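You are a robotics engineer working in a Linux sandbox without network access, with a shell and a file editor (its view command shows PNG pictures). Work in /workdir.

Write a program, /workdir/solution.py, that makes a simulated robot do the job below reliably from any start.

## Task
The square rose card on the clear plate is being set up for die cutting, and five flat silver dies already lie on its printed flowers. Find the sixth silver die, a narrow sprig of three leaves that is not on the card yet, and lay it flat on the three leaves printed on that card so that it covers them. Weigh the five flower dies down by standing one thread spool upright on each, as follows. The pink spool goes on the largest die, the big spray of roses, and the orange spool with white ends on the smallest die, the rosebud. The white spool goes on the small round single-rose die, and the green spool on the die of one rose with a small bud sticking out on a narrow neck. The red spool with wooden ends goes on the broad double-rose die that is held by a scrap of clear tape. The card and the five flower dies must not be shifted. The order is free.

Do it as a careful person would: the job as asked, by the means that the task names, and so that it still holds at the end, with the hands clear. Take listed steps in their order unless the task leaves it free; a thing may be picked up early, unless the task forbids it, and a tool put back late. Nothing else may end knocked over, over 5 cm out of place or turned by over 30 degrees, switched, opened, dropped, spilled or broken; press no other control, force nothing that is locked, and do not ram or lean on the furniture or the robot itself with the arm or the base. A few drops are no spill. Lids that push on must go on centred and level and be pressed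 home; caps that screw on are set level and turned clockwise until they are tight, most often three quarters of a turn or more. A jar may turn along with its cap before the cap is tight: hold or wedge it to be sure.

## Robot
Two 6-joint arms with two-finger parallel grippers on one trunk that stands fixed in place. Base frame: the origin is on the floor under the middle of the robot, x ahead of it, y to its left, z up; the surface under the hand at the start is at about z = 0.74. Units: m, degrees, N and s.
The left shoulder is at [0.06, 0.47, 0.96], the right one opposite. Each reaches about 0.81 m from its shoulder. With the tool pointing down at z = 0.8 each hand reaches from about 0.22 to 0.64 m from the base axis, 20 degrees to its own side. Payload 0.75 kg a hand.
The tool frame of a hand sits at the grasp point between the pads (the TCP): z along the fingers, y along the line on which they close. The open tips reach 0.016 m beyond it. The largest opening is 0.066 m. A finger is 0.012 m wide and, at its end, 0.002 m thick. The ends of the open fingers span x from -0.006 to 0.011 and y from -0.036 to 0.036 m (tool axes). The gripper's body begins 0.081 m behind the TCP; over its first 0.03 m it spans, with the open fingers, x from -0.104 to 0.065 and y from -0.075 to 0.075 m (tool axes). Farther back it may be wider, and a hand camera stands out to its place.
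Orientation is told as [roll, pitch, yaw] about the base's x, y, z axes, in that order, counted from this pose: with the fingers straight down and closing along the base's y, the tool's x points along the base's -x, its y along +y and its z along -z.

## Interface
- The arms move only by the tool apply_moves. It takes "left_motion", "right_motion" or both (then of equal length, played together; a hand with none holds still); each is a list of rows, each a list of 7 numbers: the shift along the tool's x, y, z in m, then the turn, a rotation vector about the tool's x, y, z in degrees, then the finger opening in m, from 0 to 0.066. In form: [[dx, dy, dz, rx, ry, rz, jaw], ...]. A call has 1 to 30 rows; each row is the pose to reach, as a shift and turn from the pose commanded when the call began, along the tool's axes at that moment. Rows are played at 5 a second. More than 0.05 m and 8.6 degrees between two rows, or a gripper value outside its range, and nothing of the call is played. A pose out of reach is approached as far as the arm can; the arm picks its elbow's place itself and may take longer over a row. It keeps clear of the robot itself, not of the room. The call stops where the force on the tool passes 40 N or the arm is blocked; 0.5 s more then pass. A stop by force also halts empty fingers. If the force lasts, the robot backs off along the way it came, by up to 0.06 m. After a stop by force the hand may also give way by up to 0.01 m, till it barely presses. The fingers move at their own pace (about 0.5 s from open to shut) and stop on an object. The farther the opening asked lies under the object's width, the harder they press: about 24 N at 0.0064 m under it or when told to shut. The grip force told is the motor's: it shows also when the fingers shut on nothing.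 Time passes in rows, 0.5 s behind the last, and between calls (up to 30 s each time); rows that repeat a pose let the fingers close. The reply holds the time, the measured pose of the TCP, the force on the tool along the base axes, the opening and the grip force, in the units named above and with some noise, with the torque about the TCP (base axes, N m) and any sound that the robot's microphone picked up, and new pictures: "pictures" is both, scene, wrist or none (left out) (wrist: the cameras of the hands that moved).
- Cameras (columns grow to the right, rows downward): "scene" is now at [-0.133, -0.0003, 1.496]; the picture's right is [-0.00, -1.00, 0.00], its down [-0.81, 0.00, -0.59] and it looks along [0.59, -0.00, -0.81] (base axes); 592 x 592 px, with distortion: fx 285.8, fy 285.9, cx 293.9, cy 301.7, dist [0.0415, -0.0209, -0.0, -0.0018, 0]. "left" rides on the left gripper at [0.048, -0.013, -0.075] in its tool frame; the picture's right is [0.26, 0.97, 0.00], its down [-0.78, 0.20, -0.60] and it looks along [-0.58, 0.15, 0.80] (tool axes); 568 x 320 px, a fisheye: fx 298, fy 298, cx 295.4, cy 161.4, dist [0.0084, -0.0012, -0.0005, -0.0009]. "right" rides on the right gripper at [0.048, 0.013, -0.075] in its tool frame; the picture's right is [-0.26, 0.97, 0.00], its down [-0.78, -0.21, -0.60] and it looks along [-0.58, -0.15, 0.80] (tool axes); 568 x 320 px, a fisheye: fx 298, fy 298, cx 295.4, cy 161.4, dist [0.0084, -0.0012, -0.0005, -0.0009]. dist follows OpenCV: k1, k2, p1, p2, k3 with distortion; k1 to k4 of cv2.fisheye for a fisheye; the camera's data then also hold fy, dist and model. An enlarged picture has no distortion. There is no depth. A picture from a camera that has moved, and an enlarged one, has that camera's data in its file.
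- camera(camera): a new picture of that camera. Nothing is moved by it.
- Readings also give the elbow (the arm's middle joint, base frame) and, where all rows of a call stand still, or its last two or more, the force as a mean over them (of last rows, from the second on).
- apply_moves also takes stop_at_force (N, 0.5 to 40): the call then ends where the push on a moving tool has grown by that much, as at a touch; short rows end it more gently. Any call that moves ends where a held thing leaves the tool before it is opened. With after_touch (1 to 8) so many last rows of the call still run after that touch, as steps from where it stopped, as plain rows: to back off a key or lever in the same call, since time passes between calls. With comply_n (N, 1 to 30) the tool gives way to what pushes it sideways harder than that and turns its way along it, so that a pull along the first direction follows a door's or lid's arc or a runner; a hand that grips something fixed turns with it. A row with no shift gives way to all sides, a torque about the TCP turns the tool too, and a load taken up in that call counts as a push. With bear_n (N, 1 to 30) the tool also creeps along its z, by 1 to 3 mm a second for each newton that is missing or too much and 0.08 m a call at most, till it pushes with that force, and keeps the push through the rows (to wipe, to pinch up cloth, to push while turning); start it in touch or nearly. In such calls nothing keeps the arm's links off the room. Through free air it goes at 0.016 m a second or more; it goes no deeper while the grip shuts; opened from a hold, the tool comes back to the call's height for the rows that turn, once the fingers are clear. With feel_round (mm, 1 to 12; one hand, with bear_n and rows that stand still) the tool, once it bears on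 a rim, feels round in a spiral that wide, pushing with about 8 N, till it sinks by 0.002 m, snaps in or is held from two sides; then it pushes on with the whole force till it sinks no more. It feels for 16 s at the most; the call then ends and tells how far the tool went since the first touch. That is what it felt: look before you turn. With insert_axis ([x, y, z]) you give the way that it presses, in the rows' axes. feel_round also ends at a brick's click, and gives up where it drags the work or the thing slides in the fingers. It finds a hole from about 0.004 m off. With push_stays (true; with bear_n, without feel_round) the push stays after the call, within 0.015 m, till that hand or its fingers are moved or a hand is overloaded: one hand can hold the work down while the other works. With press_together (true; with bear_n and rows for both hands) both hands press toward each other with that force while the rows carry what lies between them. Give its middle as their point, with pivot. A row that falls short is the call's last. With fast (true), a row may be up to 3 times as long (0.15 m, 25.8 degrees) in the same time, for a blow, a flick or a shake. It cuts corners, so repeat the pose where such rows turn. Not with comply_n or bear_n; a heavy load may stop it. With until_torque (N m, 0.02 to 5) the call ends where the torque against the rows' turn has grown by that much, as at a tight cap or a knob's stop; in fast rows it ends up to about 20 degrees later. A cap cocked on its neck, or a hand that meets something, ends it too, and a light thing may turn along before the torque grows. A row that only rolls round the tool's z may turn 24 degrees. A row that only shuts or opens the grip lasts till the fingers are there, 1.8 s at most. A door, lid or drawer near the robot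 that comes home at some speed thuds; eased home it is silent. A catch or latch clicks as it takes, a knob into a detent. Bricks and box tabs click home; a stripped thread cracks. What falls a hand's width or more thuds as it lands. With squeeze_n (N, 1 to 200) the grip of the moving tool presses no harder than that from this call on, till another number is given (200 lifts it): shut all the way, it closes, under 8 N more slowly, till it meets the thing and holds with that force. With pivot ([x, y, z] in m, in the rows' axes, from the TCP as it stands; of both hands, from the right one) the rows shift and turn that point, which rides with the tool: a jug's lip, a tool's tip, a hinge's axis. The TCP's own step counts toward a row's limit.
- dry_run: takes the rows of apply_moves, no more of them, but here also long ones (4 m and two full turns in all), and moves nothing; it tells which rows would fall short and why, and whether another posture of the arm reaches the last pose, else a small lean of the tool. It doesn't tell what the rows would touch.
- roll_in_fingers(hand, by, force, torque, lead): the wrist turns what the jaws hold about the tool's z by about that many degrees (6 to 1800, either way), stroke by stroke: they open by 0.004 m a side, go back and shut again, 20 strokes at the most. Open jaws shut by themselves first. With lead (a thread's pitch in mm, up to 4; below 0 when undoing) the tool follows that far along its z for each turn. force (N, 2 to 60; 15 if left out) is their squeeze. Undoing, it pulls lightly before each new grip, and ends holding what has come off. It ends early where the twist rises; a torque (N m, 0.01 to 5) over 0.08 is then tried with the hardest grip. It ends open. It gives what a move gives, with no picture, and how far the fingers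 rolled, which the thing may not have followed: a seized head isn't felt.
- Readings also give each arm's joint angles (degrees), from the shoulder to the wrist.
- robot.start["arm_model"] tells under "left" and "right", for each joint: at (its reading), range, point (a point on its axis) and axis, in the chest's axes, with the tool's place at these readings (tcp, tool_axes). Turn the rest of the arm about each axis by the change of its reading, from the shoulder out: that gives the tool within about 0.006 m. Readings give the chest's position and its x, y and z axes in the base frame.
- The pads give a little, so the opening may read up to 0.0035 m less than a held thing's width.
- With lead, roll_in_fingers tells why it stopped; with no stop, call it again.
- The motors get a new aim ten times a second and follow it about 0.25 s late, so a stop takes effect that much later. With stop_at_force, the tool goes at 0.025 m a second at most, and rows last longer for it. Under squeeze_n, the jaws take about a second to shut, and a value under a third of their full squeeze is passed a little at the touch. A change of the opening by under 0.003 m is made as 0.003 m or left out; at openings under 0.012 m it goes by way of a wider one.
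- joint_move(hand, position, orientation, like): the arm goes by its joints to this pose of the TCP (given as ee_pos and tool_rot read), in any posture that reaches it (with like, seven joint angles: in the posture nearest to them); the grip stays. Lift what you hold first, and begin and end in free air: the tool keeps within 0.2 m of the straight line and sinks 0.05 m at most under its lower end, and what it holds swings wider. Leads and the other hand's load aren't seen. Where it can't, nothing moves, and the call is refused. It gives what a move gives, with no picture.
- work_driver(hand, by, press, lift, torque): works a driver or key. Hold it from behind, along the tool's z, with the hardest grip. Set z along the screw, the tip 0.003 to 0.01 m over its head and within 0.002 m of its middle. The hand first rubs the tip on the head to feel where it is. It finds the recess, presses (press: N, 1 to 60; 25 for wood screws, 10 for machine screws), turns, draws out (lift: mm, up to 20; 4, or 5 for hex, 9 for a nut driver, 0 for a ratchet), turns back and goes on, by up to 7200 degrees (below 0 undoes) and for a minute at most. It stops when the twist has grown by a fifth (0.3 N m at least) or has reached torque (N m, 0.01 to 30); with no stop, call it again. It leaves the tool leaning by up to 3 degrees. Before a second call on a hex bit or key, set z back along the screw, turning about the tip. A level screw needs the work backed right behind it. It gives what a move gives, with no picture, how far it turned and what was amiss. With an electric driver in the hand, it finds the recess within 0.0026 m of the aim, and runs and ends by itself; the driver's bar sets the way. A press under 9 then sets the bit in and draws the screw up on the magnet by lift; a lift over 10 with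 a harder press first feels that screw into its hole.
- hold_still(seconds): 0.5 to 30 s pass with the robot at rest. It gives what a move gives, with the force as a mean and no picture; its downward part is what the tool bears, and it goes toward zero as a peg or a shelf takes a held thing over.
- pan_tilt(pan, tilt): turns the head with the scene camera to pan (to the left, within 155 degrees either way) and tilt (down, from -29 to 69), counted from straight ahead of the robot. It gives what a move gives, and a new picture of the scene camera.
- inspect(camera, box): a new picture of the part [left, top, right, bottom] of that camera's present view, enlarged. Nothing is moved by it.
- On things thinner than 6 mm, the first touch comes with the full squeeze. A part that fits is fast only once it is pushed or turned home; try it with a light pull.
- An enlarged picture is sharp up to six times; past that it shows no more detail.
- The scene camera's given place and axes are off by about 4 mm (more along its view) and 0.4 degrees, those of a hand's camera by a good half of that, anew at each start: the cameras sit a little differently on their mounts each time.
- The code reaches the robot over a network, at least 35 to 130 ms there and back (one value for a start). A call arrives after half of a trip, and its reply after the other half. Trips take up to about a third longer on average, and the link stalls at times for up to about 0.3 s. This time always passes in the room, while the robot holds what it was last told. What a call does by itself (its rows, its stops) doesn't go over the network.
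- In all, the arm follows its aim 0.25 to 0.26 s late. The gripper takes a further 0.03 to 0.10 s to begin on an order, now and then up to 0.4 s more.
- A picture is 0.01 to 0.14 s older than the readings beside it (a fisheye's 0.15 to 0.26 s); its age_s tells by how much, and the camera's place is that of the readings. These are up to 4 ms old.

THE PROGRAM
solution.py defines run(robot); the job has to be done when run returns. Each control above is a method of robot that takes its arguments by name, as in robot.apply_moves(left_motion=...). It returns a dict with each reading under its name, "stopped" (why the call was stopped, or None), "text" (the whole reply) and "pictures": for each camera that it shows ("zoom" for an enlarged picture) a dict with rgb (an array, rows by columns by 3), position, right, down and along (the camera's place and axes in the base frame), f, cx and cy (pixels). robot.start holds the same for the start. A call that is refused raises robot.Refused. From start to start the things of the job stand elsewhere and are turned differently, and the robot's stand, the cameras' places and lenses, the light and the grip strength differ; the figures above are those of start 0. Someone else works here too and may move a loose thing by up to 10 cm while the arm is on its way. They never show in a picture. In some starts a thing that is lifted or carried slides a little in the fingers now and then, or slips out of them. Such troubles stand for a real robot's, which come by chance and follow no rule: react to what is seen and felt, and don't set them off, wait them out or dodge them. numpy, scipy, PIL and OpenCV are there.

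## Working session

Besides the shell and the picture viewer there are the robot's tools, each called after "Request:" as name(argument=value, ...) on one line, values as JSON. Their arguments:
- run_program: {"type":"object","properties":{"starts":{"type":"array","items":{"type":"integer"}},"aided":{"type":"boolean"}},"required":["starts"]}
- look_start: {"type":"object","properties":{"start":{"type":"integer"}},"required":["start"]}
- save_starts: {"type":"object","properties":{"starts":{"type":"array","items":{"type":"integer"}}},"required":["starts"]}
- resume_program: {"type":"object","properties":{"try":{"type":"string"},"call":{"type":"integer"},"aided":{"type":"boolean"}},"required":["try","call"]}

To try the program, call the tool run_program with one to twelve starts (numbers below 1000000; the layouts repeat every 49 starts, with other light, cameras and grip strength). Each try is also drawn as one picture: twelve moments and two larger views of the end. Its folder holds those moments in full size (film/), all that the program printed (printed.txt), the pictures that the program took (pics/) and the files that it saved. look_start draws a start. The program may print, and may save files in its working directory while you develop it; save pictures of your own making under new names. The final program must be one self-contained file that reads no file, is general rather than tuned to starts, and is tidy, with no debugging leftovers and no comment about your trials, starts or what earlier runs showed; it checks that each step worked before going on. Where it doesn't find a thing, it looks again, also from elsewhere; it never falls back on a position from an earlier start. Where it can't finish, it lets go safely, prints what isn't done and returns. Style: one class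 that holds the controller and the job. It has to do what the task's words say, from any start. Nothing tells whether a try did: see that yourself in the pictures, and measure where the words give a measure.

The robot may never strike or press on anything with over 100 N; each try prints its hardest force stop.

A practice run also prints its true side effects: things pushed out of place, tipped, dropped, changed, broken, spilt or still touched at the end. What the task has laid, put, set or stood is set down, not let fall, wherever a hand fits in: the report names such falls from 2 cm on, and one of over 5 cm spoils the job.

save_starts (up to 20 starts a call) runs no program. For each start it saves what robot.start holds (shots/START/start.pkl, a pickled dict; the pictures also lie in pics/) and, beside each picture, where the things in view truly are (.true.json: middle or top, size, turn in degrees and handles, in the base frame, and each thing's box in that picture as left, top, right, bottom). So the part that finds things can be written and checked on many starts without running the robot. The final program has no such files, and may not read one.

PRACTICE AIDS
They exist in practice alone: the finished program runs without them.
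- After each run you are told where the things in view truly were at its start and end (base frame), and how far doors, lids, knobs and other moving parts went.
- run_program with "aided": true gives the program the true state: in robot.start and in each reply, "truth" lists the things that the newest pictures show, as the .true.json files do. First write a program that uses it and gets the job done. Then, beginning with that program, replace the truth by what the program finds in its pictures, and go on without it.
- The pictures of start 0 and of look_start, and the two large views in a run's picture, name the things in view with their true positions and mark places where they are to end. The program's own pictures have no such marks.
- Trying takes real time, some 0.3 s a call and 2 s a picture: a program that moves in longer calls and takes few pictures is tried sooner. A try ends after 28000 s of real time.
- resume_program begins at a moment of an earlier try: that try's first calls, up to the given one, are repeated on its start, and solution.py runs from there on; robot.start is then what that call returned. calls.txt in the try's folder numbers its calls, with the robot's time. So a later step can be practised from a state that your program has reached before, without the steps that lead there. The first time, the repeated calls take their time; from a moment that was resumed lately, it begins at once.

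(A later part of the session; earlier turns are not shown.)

```bash
cd /workdir && ls -la . src dev | head -120 && wc -l src/*.py && cat src/00_head.py src/10_geom.py src/25_const.py | cut -c1-200
```

```text
.:
total 3156
drwxr-xr-x 12 agent agent    4096 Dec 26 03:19 .
drwxr-xr-x 22 root  root     4096 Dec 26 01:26 ..
drwxr-xr-x  2 agent agent    4096 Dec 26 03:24 __pycache__
-rwxr-xr-x  1 agent agent      92 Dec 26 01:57 build.sh
drwxr-xr-x  2 agent agent    4096 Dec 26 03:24 dev
-rw-r--r--  1 agent agent 1955369 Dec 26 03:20 m.png
-rw-r--r--  1 agent agent  530425 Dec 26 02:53 m1.png
-rw-r--r--  1 agent agent  604558 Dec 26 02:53 m2.png
drwxr-xr-x  2 agent agent    4096 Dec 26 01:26 pics
drwxr-xr-x 46 agent agent    4096 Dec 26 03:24 runs
drwxr-xr-x 51 agent agent    4096 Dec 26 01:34 shots
-rw-r--r--  1 agent agent   73991 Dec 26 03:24 solution.py
drwxr-xr-x  2 agent agent    4096 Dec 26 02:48 src
drwxr-xr-x  2 agent agent    4096 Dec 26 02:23 src_v0
drwxr-xr-x  2 agent agent    4096 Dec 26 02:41 src_v1
drwxr-xr-x  2 agent agent    4096 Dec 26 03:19 src_v2
drwxr-xr-x  3 agent agent    4096 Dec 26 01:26 start0
-rw-r--r--  1 agent agent     932 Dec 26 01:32 tab.py

dev:
total 275472
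drwxr-xr-x  2 agent agent      4096 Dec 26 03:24 .
drwxr-xr-x 12 agent agent      4096 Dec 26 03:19 ..
-rw-r--r--  1 agent agent       418 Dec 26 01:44 all.py
-rw-r--r--  1 agent agent       913 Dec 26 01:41 cardmap.py
-rw-r--r--  1 agent agent      2198 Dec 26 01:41 cardmap2.py
-rw-r--r--  1 agent agent      3196 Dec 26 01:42 cardmap3.py
-rw-r--r--  1 agent agent  14580128 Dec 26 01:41 cards.npy
-rw-r--r--  1 agent agent      3714 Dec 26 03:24 dbg.py
-rw-r--r--  1 agent agent      1026 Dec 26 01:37 e1.py
-rw-r--r--  1 agent agent      1560 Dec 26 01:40 e2.py
-rw-r--r--  1 agent agent      1883 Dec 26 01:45 e3.py
-rw-r--r--  1 agent agent      3173 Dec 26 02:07 e4.py
-rw-r--r--  1 agent agent      1170 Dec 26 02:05 e5.py
-rw-r--r--  1 agent agent       880 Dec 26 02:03 e6.py
-rw-r--r--  1 agent agent      1796 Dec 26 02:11 e7.py
-rw-r--r--  1 agent agent      8495 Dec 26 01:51 finger.pkl
-rw-r--r--  1 agent agent       832 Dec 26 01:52 leaf.npy
-rw-r--r--  1 agent agent       672 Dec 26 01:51 leaf0.npy
-rw-r--r--  1 agent agent       640 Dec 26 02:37 leaf2.npy
-rw-r--r--  1 agent agent 267145896 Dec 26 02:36 leafviews.pkl
-rw-r--r--  1 agent agent      4989 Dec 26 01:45 lib.py
-rw-r--r--  1 agent agent       651 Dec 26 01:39 mont.py
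-rw-r--r--  1 agent agent    122559 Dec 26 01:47 obs.pkl
-rw-r--r--  1 agent agent      1282 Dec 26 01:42 ov.py
-rw-r--r--  1 agent agent      4011 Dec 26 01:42 polys.pkl
-rw-r--r--  1 agent agent       661 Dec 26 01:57 show.py
-rw-r--r--  1 agent agent       365 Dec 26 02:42 sum.py
-rw-r--r--  1 agent agent       790 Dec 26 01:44 t1.py
-rw-r--r--  1 agent agent      1576 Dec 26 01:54 t10.py
-rw-r--r--  1 agent agent      1733 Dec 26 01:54 t11.py
-rw-r--r--  1 agent agent       995 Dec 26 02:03 t12.py
-rw-r--r--  1 agent agent      1008 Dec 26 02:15 t13.py
-rw-r--r--  1 agent agent      2044 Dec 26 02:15 t14.py
-rw-r--r--  1 agent agent      2102 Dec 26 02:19 t15.py
-rw-r--r--  1 agent agent      1277 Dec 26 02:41 t16.py
-rw-r--r--  1 agent agent      1248 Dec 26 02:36 t17.py
-rw-r--r--  1 agent agent      2692 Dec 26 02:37 t18.py
-rw-r--r--  1 agent agent       925 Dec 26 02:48 t19.py
-rw-r--r--  1 agent agent       825 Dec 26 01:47 t2.py
-rw-r--r--  1 agent agent      1369 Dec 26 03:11 t20.py
-rw-r--r--  1 agent agent      1598 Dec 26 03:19 t21.py
-rw-r--r--  1 agent agent      1288 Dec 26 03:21 t22.py
-rw-r--r--  1 agent agent      1125 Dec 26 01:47 t3.py
-rw-r--r--  1 agent agent      1804 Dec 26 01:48 t4.py
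-rw-r--r--  1 agent agent       476 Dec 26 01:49 t5.py
-rw-r--r--  1 agent agent      3868 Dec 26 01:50 t6.py
-rw-r--r--  1 agent agent       660 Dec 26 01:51 t7.py
-rw-r--r--  1 agent agent       850 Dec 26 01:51 t8.py
-rw-r--r--  1 agent agent      1817 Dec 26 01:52 t9.py
-rw-r--r--  1 agent agent      6806 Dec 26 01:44 vis.py
-rw-r--r--  1 agent agent      1189 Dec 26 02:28 x1.py
-rw-r--r--  1 agent agent       896 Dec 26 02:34 x2.py
-rw-r--r--  1 agent agent       676 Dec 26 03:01 x3.py
-rw-r--r--  1 agent agent      2039 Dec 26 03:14 x4.py
-rw-r--r--  1 agent agent       206 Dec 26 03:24 x5.py

src:
total 92
drwxr-xr-x  2 agent agent  4096 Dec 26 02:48 .
drwxr-xr-x 12 agent agent  4096 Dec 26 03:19 ..
-rw-r--r--  1 agent agent   676 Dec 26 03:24 00_head.py
-rw-r--r--  1 agent agent  2791 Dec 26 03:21 10_geom.py
-rw-r--r--  1 agent agent  3400 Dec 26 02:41 20_shapes.py
-rw-r--r--  1 agent agent  1781 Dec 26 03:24 25_const.py
-rw-r--r--  1 agent agent 15223 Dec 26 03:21 30_vision.py
-rw-r--r--  1 agent agent  3931 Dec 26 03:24 40_room.py
-rw-r--r--  1 agent agent 15307 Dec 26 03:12 50_ctrl.py
-rw-r--r--  1 agent agent  4997 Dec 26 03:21 55_look.py
-rw-r--r--  1 agent agent 21965 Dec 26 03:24 60_job.py
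   18 src/00_head.py
  108 src/10_geom.py
   52 src/20_shapes.py
   41 src/25_const.py
  297 src/30_vision.py
   85 src/40_room.py
  276 src/50_ctrl.py
   93 src/55_look.py
  414 src/60_job.py
 1384 total
"""Lay the leaf die on the card's printed leaves and stand a thread spool on each flower die.

The scene camera finds the things roughly. The hand cameras then fit outline models to the edges
in their pictures, which tells where the fingers truly are and what they hold.
Poses are 4x4 matrices, twists are [shift, rotation vector]; units are m and rad unless named.
"""
from itertools import islice
from types import SimpleNamespace

import cv2
import numpy as np
from numpy.linalg import inv, norm
from scipy.ndimage import gaussian_filter1d
from scipy.optimize import linear_sum_assignment
from scipy.spatial.transform import Rotation

cv2.setNumThreads(1)
rad = np.radians


# ---------------------------------------------------------------- geometry

def frame(position, axes=None):
    pose = np.eye(4)
    pose[:3, 3] = position
    if axes is not None:
        pose[:3, :3] = axes
    return pose


def turn(vector):
    return cv2.Rodrigues(np.asarray(vector, float))[0]


def turn_of(axes):
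    return Rotation.from_matrix(axes).as_rotvec()


def twist(six):
    return frame(six[:3], turn(six[3:]))


def twist_of(pose):
    return np.r_[pose[:3, 3], turn_of(pose[:3, :3])]


def nudged(pose, six):
    """The pose shifted, and turned about its own origin, along the base axes."""
    return frame(pose[:3, 3] + six[:3], turn(six[3:]) @ pose[:3, :3])


def gap(goal, pose):
    """The nudge that takes pose to goal."""
    return np.r_[goal[:3, 3] - pose[:3, 3], turn_of(goal[:3, :3] @ pose[:3, :3].T)]


def adjoint(pose):
    axes = pose[:3, :3]
    matrix = np.kron(np.eye(2), axes)
    matrix[:3, 3:] = np.cross(np.eye(3), pose[:3, 3]) @ axes
    return matrix


def apply(pose, points):
    return np.asarray(points) @ pose[:3, :3].T + pose[:3, 3]


def flat(position, yaw=0.0):
    return frame(position, turn([0, 0, yaw]))


def yaw_of(pose):
    return np.arctan2(pose[1, 0], pose[0, 0])


def heading_of(tool):
    return np.arctan2(-tool[0, 1], tool[1, 1])


FACE_UP, FACE_DOWN = np.eye(3), np.diag([1.0, -1.0, -1.0])


def face_up(pose):
    return pose[2, 2] > 0


def level(pose):
    return frame(pose[:3, 3], turn([0, 0, yaw_of(pose)]) @ (FACE_UP if face_up(pose) else FACE_DOWN))


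def turns(degrees, face=FACE_UP):
    """The axes of a flat thing at every so many degrees of yaw."""
    return [turn([0, 0, yaw]) @ face for yaw in rad(np.arange(0, 360, degrees))]


def wrap(angle):
    return (angle + np.pi) % (2 * np.pi) - np.pi


def raised(pose, height):
    return frame(pose[:3, 3] + [0, 0, height], pose[:3, :3])


def spread(shift, angle):
    """Covariance of a twist from its standard deviations (one or three of each)."""
    return np.diag(np.r_[np.broadcast_to(shift, 3), np.broadcast_to(angle, 3)] ** 2)


FINGERS_DOWN = np.diag([-1.0, 1.0, -1.0])


def hand_pose(point, heading, lean, held=(0, 0, 0)):
    """The tool leaning toward heading, closing level, with its point `held` at `point`."""
    axes = turn([0, 0, heading]) @ turn([0, -lean, 0]) @ FINGERS_DOWN
    return frame(np.asarray(point) - axes @ held, axes)


def outline(text):
    """A counter-clockwise polygon in m from pairs in mm."""
    points = np.array([pair.split(",") for pair in text.split()], float) / 1000
    return points if cv2.contourArea(np.float32(points), True) > 0 else points[::-1]


def centroid(polygon):
    moments = cv2.moments(np.float32(polygon * 1000))
    return np.array([moments["m10"], moments["m01"]]) / moments["m00"] / 1000

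TABLE_Z = 0.7403
CARD_Z = 0.7457
CARD_HALF = 0.0762
DIE_THICK = 0.0008
LID_RADIUS, LID_Z, JAR_RADIUS = 0.0248, 0.836, 0.031

# The leaf die's x runs along the sprig. It is pushed at its far tip and pinched across its near leaf.
LEAF = "leaf"
LEAF_ON_CARD = flat([0.0384, -0.0555, 0], rad(28))
LEAF_SEEN = 130
LEAF_TIP = np.array([0.0364, 0.0005, 0])
LEAF_PINCH, PINCH_DEPTH = flat([-0.0275, 0.0003, 0], rad(13)), 0.0026
LEAF_MIDDLES = np.array([[-0.023, 0.0015, 0], [-0.003, 0.003, 0], [0.024, -0.0005, 0]])

SPOOL_RADIUS, SPOOL_HEIGHT, THREAD_RADIUS = 0.014, 0.043, 0.0123
SPOOL_MIDDLE = np.array([0, 0, SPOOL_HEIGHT / 2])
# A spool's rims as (radius, height): top, hole, under the top flange, the thread's lower end, two of the foot.
SPOOL_RIMS = [(0.014, 0.042), (0.003, 0.043), (0.0139, 0.0387), (0.0123, 0.0073), (0.014, 0.0042), (0.014, 0.001)]
# Each spool's die and tints (see spool_tints), the farthest die first.
SPOOLS = {
    "white": ("single rose", (0.08, -0.05, 0.02)),
    "red": ("double rose", (0.98, -0.09, 0.52)),
    "orange": ("rosebud", (0.6, -0.68, 0.03)),
    "pink": ("rose spray", (0.48, 0.13, 0.02)),
    "green": ("rose and bud", (-0.5, -0.52, 0.03)),
}

# The shut finger's silhouette in the tool frame: outer edge, the tip's two corners, far edge.
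FINGER = np.array([[12.7, 11.5, -4.1], [9.0, 0.15, 17.4], [-1.1, -0.1, 16.7], [-13.6, 3.3, -18.5]]) / 1000
FINGERTIP = FINGER[1] * [1, 0, 1]
SPOOL_HOLD = np.array([0.0045, 0, 0.015])
OPEN, ROUND_SPOOL, OFF_SPOOL, ROUND_LEAF, SHUT = 0.066, 0.046, 0.038, 0.024, 0.002
HANDS = ("right", "left")
JOINTS = [0, 1, 3, 4, 5, 6]
UPPER_ARM, FOREARM, WRIST_TO_TCP, WRIST_REACH = 0.306, 0.3, 0.2, 0.592
PLATFORM_X, PLATFORM_Z = 0.18, 0.84
CLEAR_Z = 0.89
IMPOSSIBLE = 100
RELAY_X, RELAY_COST = -0.172, 3
TRIES = 6
```

```bash
cd /workdir && cat src/50_ctrl.py src/55_look.py
```

```text
class Trouble(Exception):
    """A step did not work."""


class DieSetter:
    """The arms' controller and the job."""

    def __init__(self, robot):
        self.robot = robot
        self.readings = robot.start
        self.arms = {hand: self.make_arm(hand) for hand in HANDS}
        self.scene = robot.start["pictures"]["scene"]
        self.scene_fix = np.eye(4)
        self.card = self.jar = None
        self.spools = {}
        self.leaf_laid = False

    # ------------------------------------------------------------ arm model

    def make_arm(self, hand):
        start = self.robot.start
        model = start["arm_model"][hand]
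        chest = frame(start["chest position"], np.array(start["chest axes"]).T)
        axes = np.array(model["axis"])[JOINTS] @ chest[:3, :3].T
        tool = chest @ frame(model["tcp"], Rotation.from_matrix(np.array(model["tool_axes"]).T).as_matrix())
        points = apply(chest, np.array(model["point"])[JOINTS])
        # How the tool lies off its reading: joint zeros, wrist sag, tool twist, base twist, a local rest.
        deviations = np.r_[0.012, 0.003, 0.01, 0.03, 0.028, 0.02, 0.033, [0.0025] * 3, [0.003] * 3,
                           0.008, 0.008, 0.003, [0.01] * 3, [0.0014] * 3, [0.003] * 3]
        return SimpleNamespace(
            zero=rad(model["at"])[JOINTS], limits=rad(model["range"])[JOINTS], points=points,
            axes=axes / norm(axes, axis=1, keepdims=True), tool=tool, shoulder=points[1],
            command=self.read_pose(hand), aim_known=False, opening=OPEN, calibrated=False, taken_at=None,
            mount=inv(self.read_pose(hand)) @ camera_pose(start["pictures"][hand]),
            error=np.zeros(25), cov=np.diag(deviations ** 2), local=np.diag(deviations[19:] ** 2),
            fixed_at=rad(model["at"])[JOINTS])

    def forward(self, hand, joints):
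        """The tool's pose as it would be read at these joint angles, and its Jacobian."""
        arm, pose, axes, points = self.arms[hand], np.eye(4), [], []
        for axis, point, angle in zip(arm.axes, arm.points, joints - arm.zero):
            axes.append(pose[:3, :3] @ axis)
            points.append(apply(pose, point))
            rotation = turn(axis * angle)
            pose = pose @ frame(point - rotation @ point, rotation)
        pose = pose @ arm.tool
        return pose, np.vstack([np.cross(axes, pose[:3, 3] - np.array(points)).T, np.transpose(axes)])

    def error_terms(self, hand, joints):
        """The read pose, its Jacobian, and the map from the error's parameters to the tool's true nudge."""
        pose, jacobian = self.forward(hand, joints)
        kept = np.exp(-0.5 * (norm(joints - self.arms[hand].fixed_at) / 0.3) ** 2)
        terms = np.c_[jacobian, -jacobian[:, 4] * jacobian[2, 4], np.kron(np.eye(2), pose[:3, :3]),
                      adjoint(frame([0.5, 0, TABLE_Z] - pose[:3, 3])), kept * np.eye(6)]
        return pose, jacobian, terms

    def solve(self, hand, goal, joints, true=True):
        """Joint angles near `joints` that truly give the goal (or read as it), or come nearest to it."""
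        arm, weights = self.arms[hand], np.repeat([1, WRIST_TO_TCP], 3)
        for _ in range(30):
            pose, jacobian, terms = self.error_terms(hand, joints)
            miss = gap(goal, nudged(pose, terms @ arm.error * true)) * weights
            if norm(miss) < 2e-5:
                break
            jacobian = jacobian * weights[:, None]
            step = np.linalg.solve(jacobian.T @ jacobian + 1e-5 * np.eye(6), jacobian.T @ miss)
            joints = np.clip(joints + step * min(1, 0.4 / np.abs(step).max()), *arm.limits.T)
            joints[2] = max(joints[2], rad(16))
        return joints

    def read_pose(self, hand):
        axes = Rotation.from_euler("xyz", self.readings[hand + "_tool_rot"], degrees=True).as_matrix()
        return frame(self.readings[hand + "_ee_pos"], axes @ FINGERS_DOWN)

    def joints(self, hand):
        return self.solve(hand, self.read_pose(hand), rad(self.readings[hand + "_joint angles"])[JOINTS], true=False)

    def tool(self, hand):
        """The best estimate of where the tool truly is."""
        return nudged(self.read_pose(hand), self.error_terms(hand, self.joints(hand))[2] @ self.arms[hand].error)

    def strain(self, hand, pose):
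        """How awkward a pose is for the arm: up to about 1 is easy."""
        out = pose[:3, 3] - WRIST_TO_TCP * pose[:3, 2] - self.arms[hand].shoulder
        span, azimuth = norm(out), np.arctan2(out[1], out[0])
        if not 0.2 < span < WRIST_REACH:
            return IMPOSSIBLE
        droop = np.arccos((span ** 2 + FOREARM ** 2 - UPPER_ARM ** 2) / (2 * span * FOREARM)) - np.arcsin(out[2] / span)
        along, aside, up = pose[:3, 2] @ turn([0, 0, azimuth]) @ turn([0, droop, 0])
        bend, roll, spin = np.arccos(along), np.arctan2(aside, -up), wrap(heading_of(pose) - azimuth)
        if not rad(24) < bend < rad(118) or abs(roll) > rad(75) or abs(spin) > rad(140):
            return IMPOSSIBLE
        return (roll / 0.7) ** 2 + (spin / 1.1) ** 2 + (span / WRIST_REACH) ** 60 + (rad(24) / bend) ** 4

    def outward(self, hand, point):
        out = np.asarray(point)[:2] - self.arms[hand].shoulder[:2]
        return np.arctan2(out[1], out[0])

    # ------------------------------------------------------------ moving

    def friction_band(self, hand, joints):
        """How far a joint's aim must lie from it to keep it moving backward (row 0) or forward (row 1)."""
        pose = self.forward(hand, joints)[0]
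        lever = norm((pose[:3, 3] - WRIST_TO_TCP * pose[:3, 2] - self.arms[hand].shoulder)[:2]) - 0.38
        return rad([[-0.14, -2.1 - 3.6 * lever, -0.85, -0.13, -0.2, -0.17],
                    [0.15, 0.02 - 2.7 * lever, 0.02, 0.13, 0.18, 0.2]])

    def play(self, hand, aims, **options):
        """Send poses as rows, in as many calls as they need."""
        arm = self.arms[hand]
        poses, last = [], arm.command
        for aim in aims:
            step = gap(aim, last)
            count = int(max(norm(step[:3]) / 0.045, norm(step[3:]) / rad(8))) + 1
            poses += [nudged(last, step * (k + 1) / count) for k in range(count)]
            last = aim
        for first in range(0, len(poses), 30):
            steps = [twist_of(inv(arm.command) @ pose) for pose in poses[first:first + 30]]
            rows = [[*map(float, step[:3]), *map(float, np.degrees(step[3:])), arm.opening] for step in steps]
            self.readings = self.robot.apply_moves(**{hand + "_motion": rows}, **options)
            arm.command = poses[first:first + 30][-1]
            if self.readings["stopped"]:
                arm.command, arm.aim_known = self.read_pose(hand), False
                raise Trouble(f"the {hand} arm was stopped: {self.readings['stopped']}")

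    def move(self, hand, *goals, speed=0.12, rest=1, **options):
        """Take the tool through true poses in straight lines, aiming past each joint's sag and friction."""
        arm = self.arms[hand]
        joints = began = self.joints(hand)
        lead = self.solve(hand, arm.command, joints, true=False) - joints
        here, path = self.tool(hand), []
        for goal in goals:
            step = gap(goal, here)
            if goal is not goals[-1] and norm(step) < 0.002:
                continue
            count = int(max(norm(step[:3]), norm(step[3:]) * 0.2) / (speed * 0.2)) + 1
            shares = np.arange(1, count + 1) / count
            if goal is goals[-1] and count > 1:
                shares = 1 - np.linspace(1, 0, count + 3)[1:] ** 1.6
            for share in shares:
                joints = self.solve(hand, nudged(here, step * share), joints)
                path.append(joints)
            here = goal
        pose, _, terms = self.error_terms(hand, joints)
        if norm(gap(here, nudged(pose, terms @ arm.error))[:3]) > 0.003:
            raise Trouble(f"the {hand} arm cannot reach {np.round(here[:3, 3], 3)}")
        aims, last = [], began
        for joints in path:
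            moving = np.abs(joints - last) > rad(0.03)
            side = (joints > last).astype(int)
            lead = np.where(moving, self.friction_band(hand, joints)[side, range(6)], lead)
            if not aims:
                aims.append(self.forward(hand, last + lead)[0])
            aims.append(self.forward(hand, joints + lead)[0])
            last = np.where(moving, joints, last)
        self.play(hand, aims + aims[-1:] * rest, **options)

    def settle(self, hand, goal, across, upright, held=(0, 0, 0), tries=4):
        """Trim the tool's point `held` onto its goal, easing each joint up to the edge of its friction."""
        arm = self.arms[hand]
        for _ in range(tries):
            joints, miss = self.joints(hand), gap(goal @ frame(held), self.tool(hand) @ frame(held))
            if norm(miss[:2]) < across and abs(miss[2]) < upright and norm(miss[3:]) < rad(1):
                return
            pose, jacobian = self.forward(hand, joints)
            weights = np.array([1, 1, across / upright, 0.05, 0.05, 0.05])
            jacobian = weights[:, None] * (adjoint(frame(-pose[:3, :3] @ held)) @ jacobian)
            lead = self.solve(hand, arm.command, joints, true=False) - joints
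            back, forth = self.friction_band(hand, joints)
            step = np.linalg.lstsq(jacobian, weights * miss, rcond=None)[0]
            for _ in range(2):
                slack = np.where(step > 0, forth - lead, lead - back).clip(0)
                cost = np.diag((0.03 + 0.08 * slack / (forth - back)) ** 2)
                step = np.linalg.solve(jacobian.T @ jacobian + cost * 0.3, jacobian.T @ (weights * miss))
            margin = rad([0.07, 0.2, 0.3, 0.1, 0.2, 0.15])
            eased = np.where(step > 0, np.maximum(lead, forth - margin), np.minimum(lead, back + margin))
            lead = np.where(np.abs(step) * norm(jacobian, axis=0) > 0.0002, eased, lead)
            self.play(hand, [self.forward(hand, joints + lead + share * step)[0] for share in (0.3, 1, 1)])

    def still_aim(self, hand):
        """The aim that leaves every joint in the middle of its friction, so that the tool keeps still."""
        joints = self.joints(hand)
        return self.forward(hand, joints + self.friction_band(hand, joints).mean(0))[0]

    def reset_aim(self, hand):
        """Rows count from the arm's aim, which is unknown at first and after a stop. A joint move sets it."""
        arm, aim = self.arms[hand], self.still_aim(hand)
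        angles = Rotation.from_matrix(aim[:3, :3] @ FINGERS_DOWN).as_euler("xyz", degrees=True)
        self.readings = self.robot.joint_move(hand=hand, position=aim[:3, 3].tolist(), orientation=angles.tolist(),
                                              like=self.readings[hand + "_joint angles"])
        arm.command, arm.aim_known = aim, True

    def travel(self, hand, goal):
        """Take the hand to a pose by a way that leads over everything."""
        if not self.arms[hand].aim_known:
            self.move(hand, overhead(self.tool(hand)))
            self.reset_aim(hand)
        self.move(hand, overhead(self.tool(hand)), overhead(goal), goal, speed=0.18)

    def park(self, hand):
        """Take the hand clear of the work and out of the scene camera's way."""
        pose = hand_pose([0.32, 0.78 * self.arms[hand].shoulder[1], 1.0], 0.5 * self.outward(hand, [0.32, 0]), 0)
        if norm(gap(pose, self.tool(hand))) > 0.1:
            self.travel(hand, pose)

    def grip(self, hand, opening, rows=4, **options):
        """Open or shut the fingers with the tool held still."""
        self.arms[hand].opening = float(opening)
        self.play(hand, [self.still_aim(hand)] * rows, **options)

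    def opening(self, hand):
        return self.readings[hand + "_opening"]

    # ------------------------------------------------------------ seeing

    def zoom(self, camera, point, size, pose):
        """An enlarged picture, `size` pixels wide, round a world point; `pose` is the camera's."""
        picture = self.robot.start["pictures"][camera]
        height, width = picture["rgb"].shape[:2]
        size = int(min(size, height))
        corner = np.clip(pixels(picture, apply(inv(pose), point)) - size / 2, 0, [width - size, height - size])
        left, top = map(int, corner)
        return self.robot.inspect(camera=camera, box=[left, top, left + size, top + size])["pictures"]["zoom"]

    def scene_view(self, point, width):
        """An enlarged picture of the scene camera that spans about `width` round a point."""
        camera = self.scene_fix @ camera_pose(self.scene)
        picture = self.zoom("scene", point, self.scene["f"] * width / apply(inv(camera), point)[2], camera)
        return make_view(picture, self.scene_fix @ camera_pose(picture))

    def hand_view(self, hand, point=None, size=200, fingers=False):
        """A new picture of the hand's camera, enlarged round a point if one is given."""
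        tool = self.tool(hand)
        camera = tool @ self.arms[hand].mount
        whole = point is None
        view = make_view(self.robot.camera(camera=hand)["pictures"][hand] if whole
                         else self.zoom(hand, point, size, camera), camera)
        for side in () if fingers else (-1, 1):
            outer, near, far, back = finger_corners(self.opening(hand), side)
            wedge = [near, far, near + 3 * (outer - near), far + 1.9 * (back - far), [0.0, side * 0.07, -0.04]]
            hide(view, apply(tool, wedge), 3 if whole else 6)
        return view

    def find_mount(self, hand):
        """Measure where the camera sits from how it sees its own fingers."""
        arm, total, shift = self.arms[hand], np.zeros((6, 6)), np.zeros(6)
        cov = spread(0.004, 0.004)
        for opening in (0.03, OPEN):
            self.grip(hand, opening)
            view = self.hand_view(hand, fingers=True)
            found = fit(view, self.tool(hand), finger_model(self.opening(hand)), cov)
            if found.share > 0.6:
                total += found.info + inv(cov)
                shift += (found.info + inv(cov)) @ found.twist
        if not total.any():
            raise Trouble(f"the {hand} camera does not see its fingers")
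        arm.mount = inv(twist(np.linalg.solve(total, shift))) @ arm.mount

    def fix_on_card(self, hand, view, model=CARD_MODEL):
        """Correct the arm's error model, and the view's camera pose, by the card in the view."""
        arm, joints = self.arms[hand], self.joints(hand)
        kept = np.exp(-0.5 * (norm(joints - arm.fixed_at) / 0.3) ** 2)
        fade = np.r_[np.ones(19), np.full(6, kept)]
        arm.error, arm.cov, arm.fixed_at = arm.error * fade, arm.cov * np.outer(fade, fade), joints
        arm.cov[19:, 19:] += (1 - kept ** 2) * arm.local + spread(0.0002, 0.001)
        terms = adjoint(inv(self.card) @ frame(self.tool(hand)[:3, 3])) @ self.error_terms(hand, joints)[2]
        cov = 3 * terms @ arm.cov @ terms.T
        found = fit(view, self.card, model, cov)
        if found.share < 0.5 or found.count < 80:
            return False
        arm.cov = inv(inv(arm.cov) + terms.T @ found.info @ terms)
        arm.error = arm.error - arm.cov @ terms.T @ (found.info + inv(cov)) @ found.twist
        view.camera = self.tool(hand) @ arm.mount
        return True


    def calibrate(self, hand):
        """Learn, once, where the hand's camera sits and how the arm lies off its readings."""
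        arm = self.arms[hand]
        if arm.calibrated:
            return
        fixes = 0
        for aside, lean, distance in ((0, 20, 0.15), (25, 30, 0.12), (-20, 10, 0.17), (0, 35, 0.2)):
            heading = self.outward(hand, self.card[:3, 3]) + rad(aside) * np.sign(arm.shoulder[1])
            poses = [backed(hand_pose(self.card[:3, 3], heading, rad(lean + more)), distance) for more in range(0, 30, 4)]
            self.travel(hand, next((pose for pose in poses if self.strain(hand, pose) < IMPOSSIBLE), poses[-1]))
            if not arm.calibrated:
                self.find_mount(hand)
                arm.calibrated = True
            fixes += self.fix_on_card(hand, self.card_view(hand))
            if fixes == 2:
                return
        arm.calibrated = False
        raise Trouble(f"the {hand} camera does not see the card")

    def find_card(self):
        """Find the card, and correct the scene camera so that the card lies level at its known height."""
        for hand in HANDS:
            self.park(hand)
        for y in (0, -0.3, 0.3):
            middle = np.array([0.48, y, CARD_Z])
            _, guess = match(self.scene_view(middle, 0.6), middle, 0.2, CARD_MODEL, turns(3), 0.0025)[0]
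            view = self.scene_view(guess[:3, 3], 0.32)
            found = max((fit(view, guess @ flat([0, 0, 0], quarter * np.pi / 2), CARD_MODEL,
                             spread([0.004, 0.004, 0.006], [0.007, 0.007, 0.03])) for quarter in range(4)),
                        key=lambda found: found.count)
            if found.share > 0.55:
                self.card = flat([*found.pose[:2, 3], CARD_Z], yaw_of(found.pose))
                self.scene_fix = self.card @ inv(found.pose)
                return
        raise Trouble("the card is not to be seen")

    def floor(self, point):
        """The height on which a spool would stand at this place."""
        on_card = np.abs(apply(inv(self.card), [*point[:2], CARD_Z])[:2]).max() < CARD_HALF + 0.01
        return CARD_Z + DIE_THICK if on_card else TABLE_Z

    def spools_in(self, view, middle, reach):
        """The foot and the tints of each upright spool that the view shows."""
        found = []
        for score, top in match(view, [*middle[:2], TABLE_Z + 0.044], reach, SPOOL_TOP_MODEL, count=7):
            if score > 0.45:
                eye, height = view.camera[:3, 3], self.floor(top[:3, 3])
                foot = eye + (top[:3, 3] - eye) * (height + 0.042 - eye[2]) / (top[2, 3] - eye[2]) - [0, 0, 0.042]
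                spool = fit(view, flat(foot), spool_model, spread([0.002, 0.002, 0.0007], 0.004))
                if spool.share > 0.5:
                    found.append((np.array([*spool.pose[:2, 3], height]), spool_tints(view, spool.pose)))
        return found

    def survey(self):
        """Find the spools and tell them apart; look farther out, then with the hands, for any that is missing."""
        found = []
        for look in self.looks(TABLE_Z):
            for foot, tints in self.spools_in(*look):
                if not np.isnan(tints).any() and all(norm(foot - other) > 0.02 for other, _ in found):
                    found.append((foot, tints))
            unlike = np.array([[norm(tints - usual) for _, tints in found] for _, usual in SPOOLS.values()])
            self.spools = {list(SPOOLS)[row]: found[column][0]
                           for row, column in zip(*linear_sum_assignment(unlike ** 2)) if unlike[row, column] < 0.5}
            if len(self.spools) == len(SPOOLS):
                break

    def looks(self, height):
        """Views of the table as (view, middle, reach), the likeliest first."""
        for hand in HANDS:
            self.park(hand)
        for x, y in ((0.42, -0.17), (0.42, 0.19), (0.7, 0), (0.42, -0.55), (0.42, 0.55)):
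            middle = np.array([x, y, height])
            yield self.scene_view(middle, 0.52), middle, 0.24
        for hand in HANDS:
            self.calibrate(hand)
            for x, y in ((0.32, 0.1), (0.45, 0.25)):
                middle = np.array([x, y * np.sign(self.arms[hand].shoulder[1]), height])
                self.travel(hand, backed(hand_pose(middle, self.outward(hand, middle), rad(15)), 0.17))
                yield self.hand_view(hand), middle, 0.15
            self.park(hand)

    def obstacles(self, but=None):
        posts = [(*foot[:2], SPOOL_RADIUS, foot[2] + SPOOL_HEIGHT) for name, foot in self.spools.items() if name != but]
        return posts if self.jar is None else posts + [(*self.jar[:2], JAR_RADIUS, LID_Z)]

    def card_view(self, hand, *hidden):
        """A whole picture of the hand's camera with the spools and other given things left out."""
        view = self.hand_view(hand)
        for points in [spool_points(flat(foot)) for foot in self.spools.values()] + list(hidden):
            hide(view, points)
        return view
```

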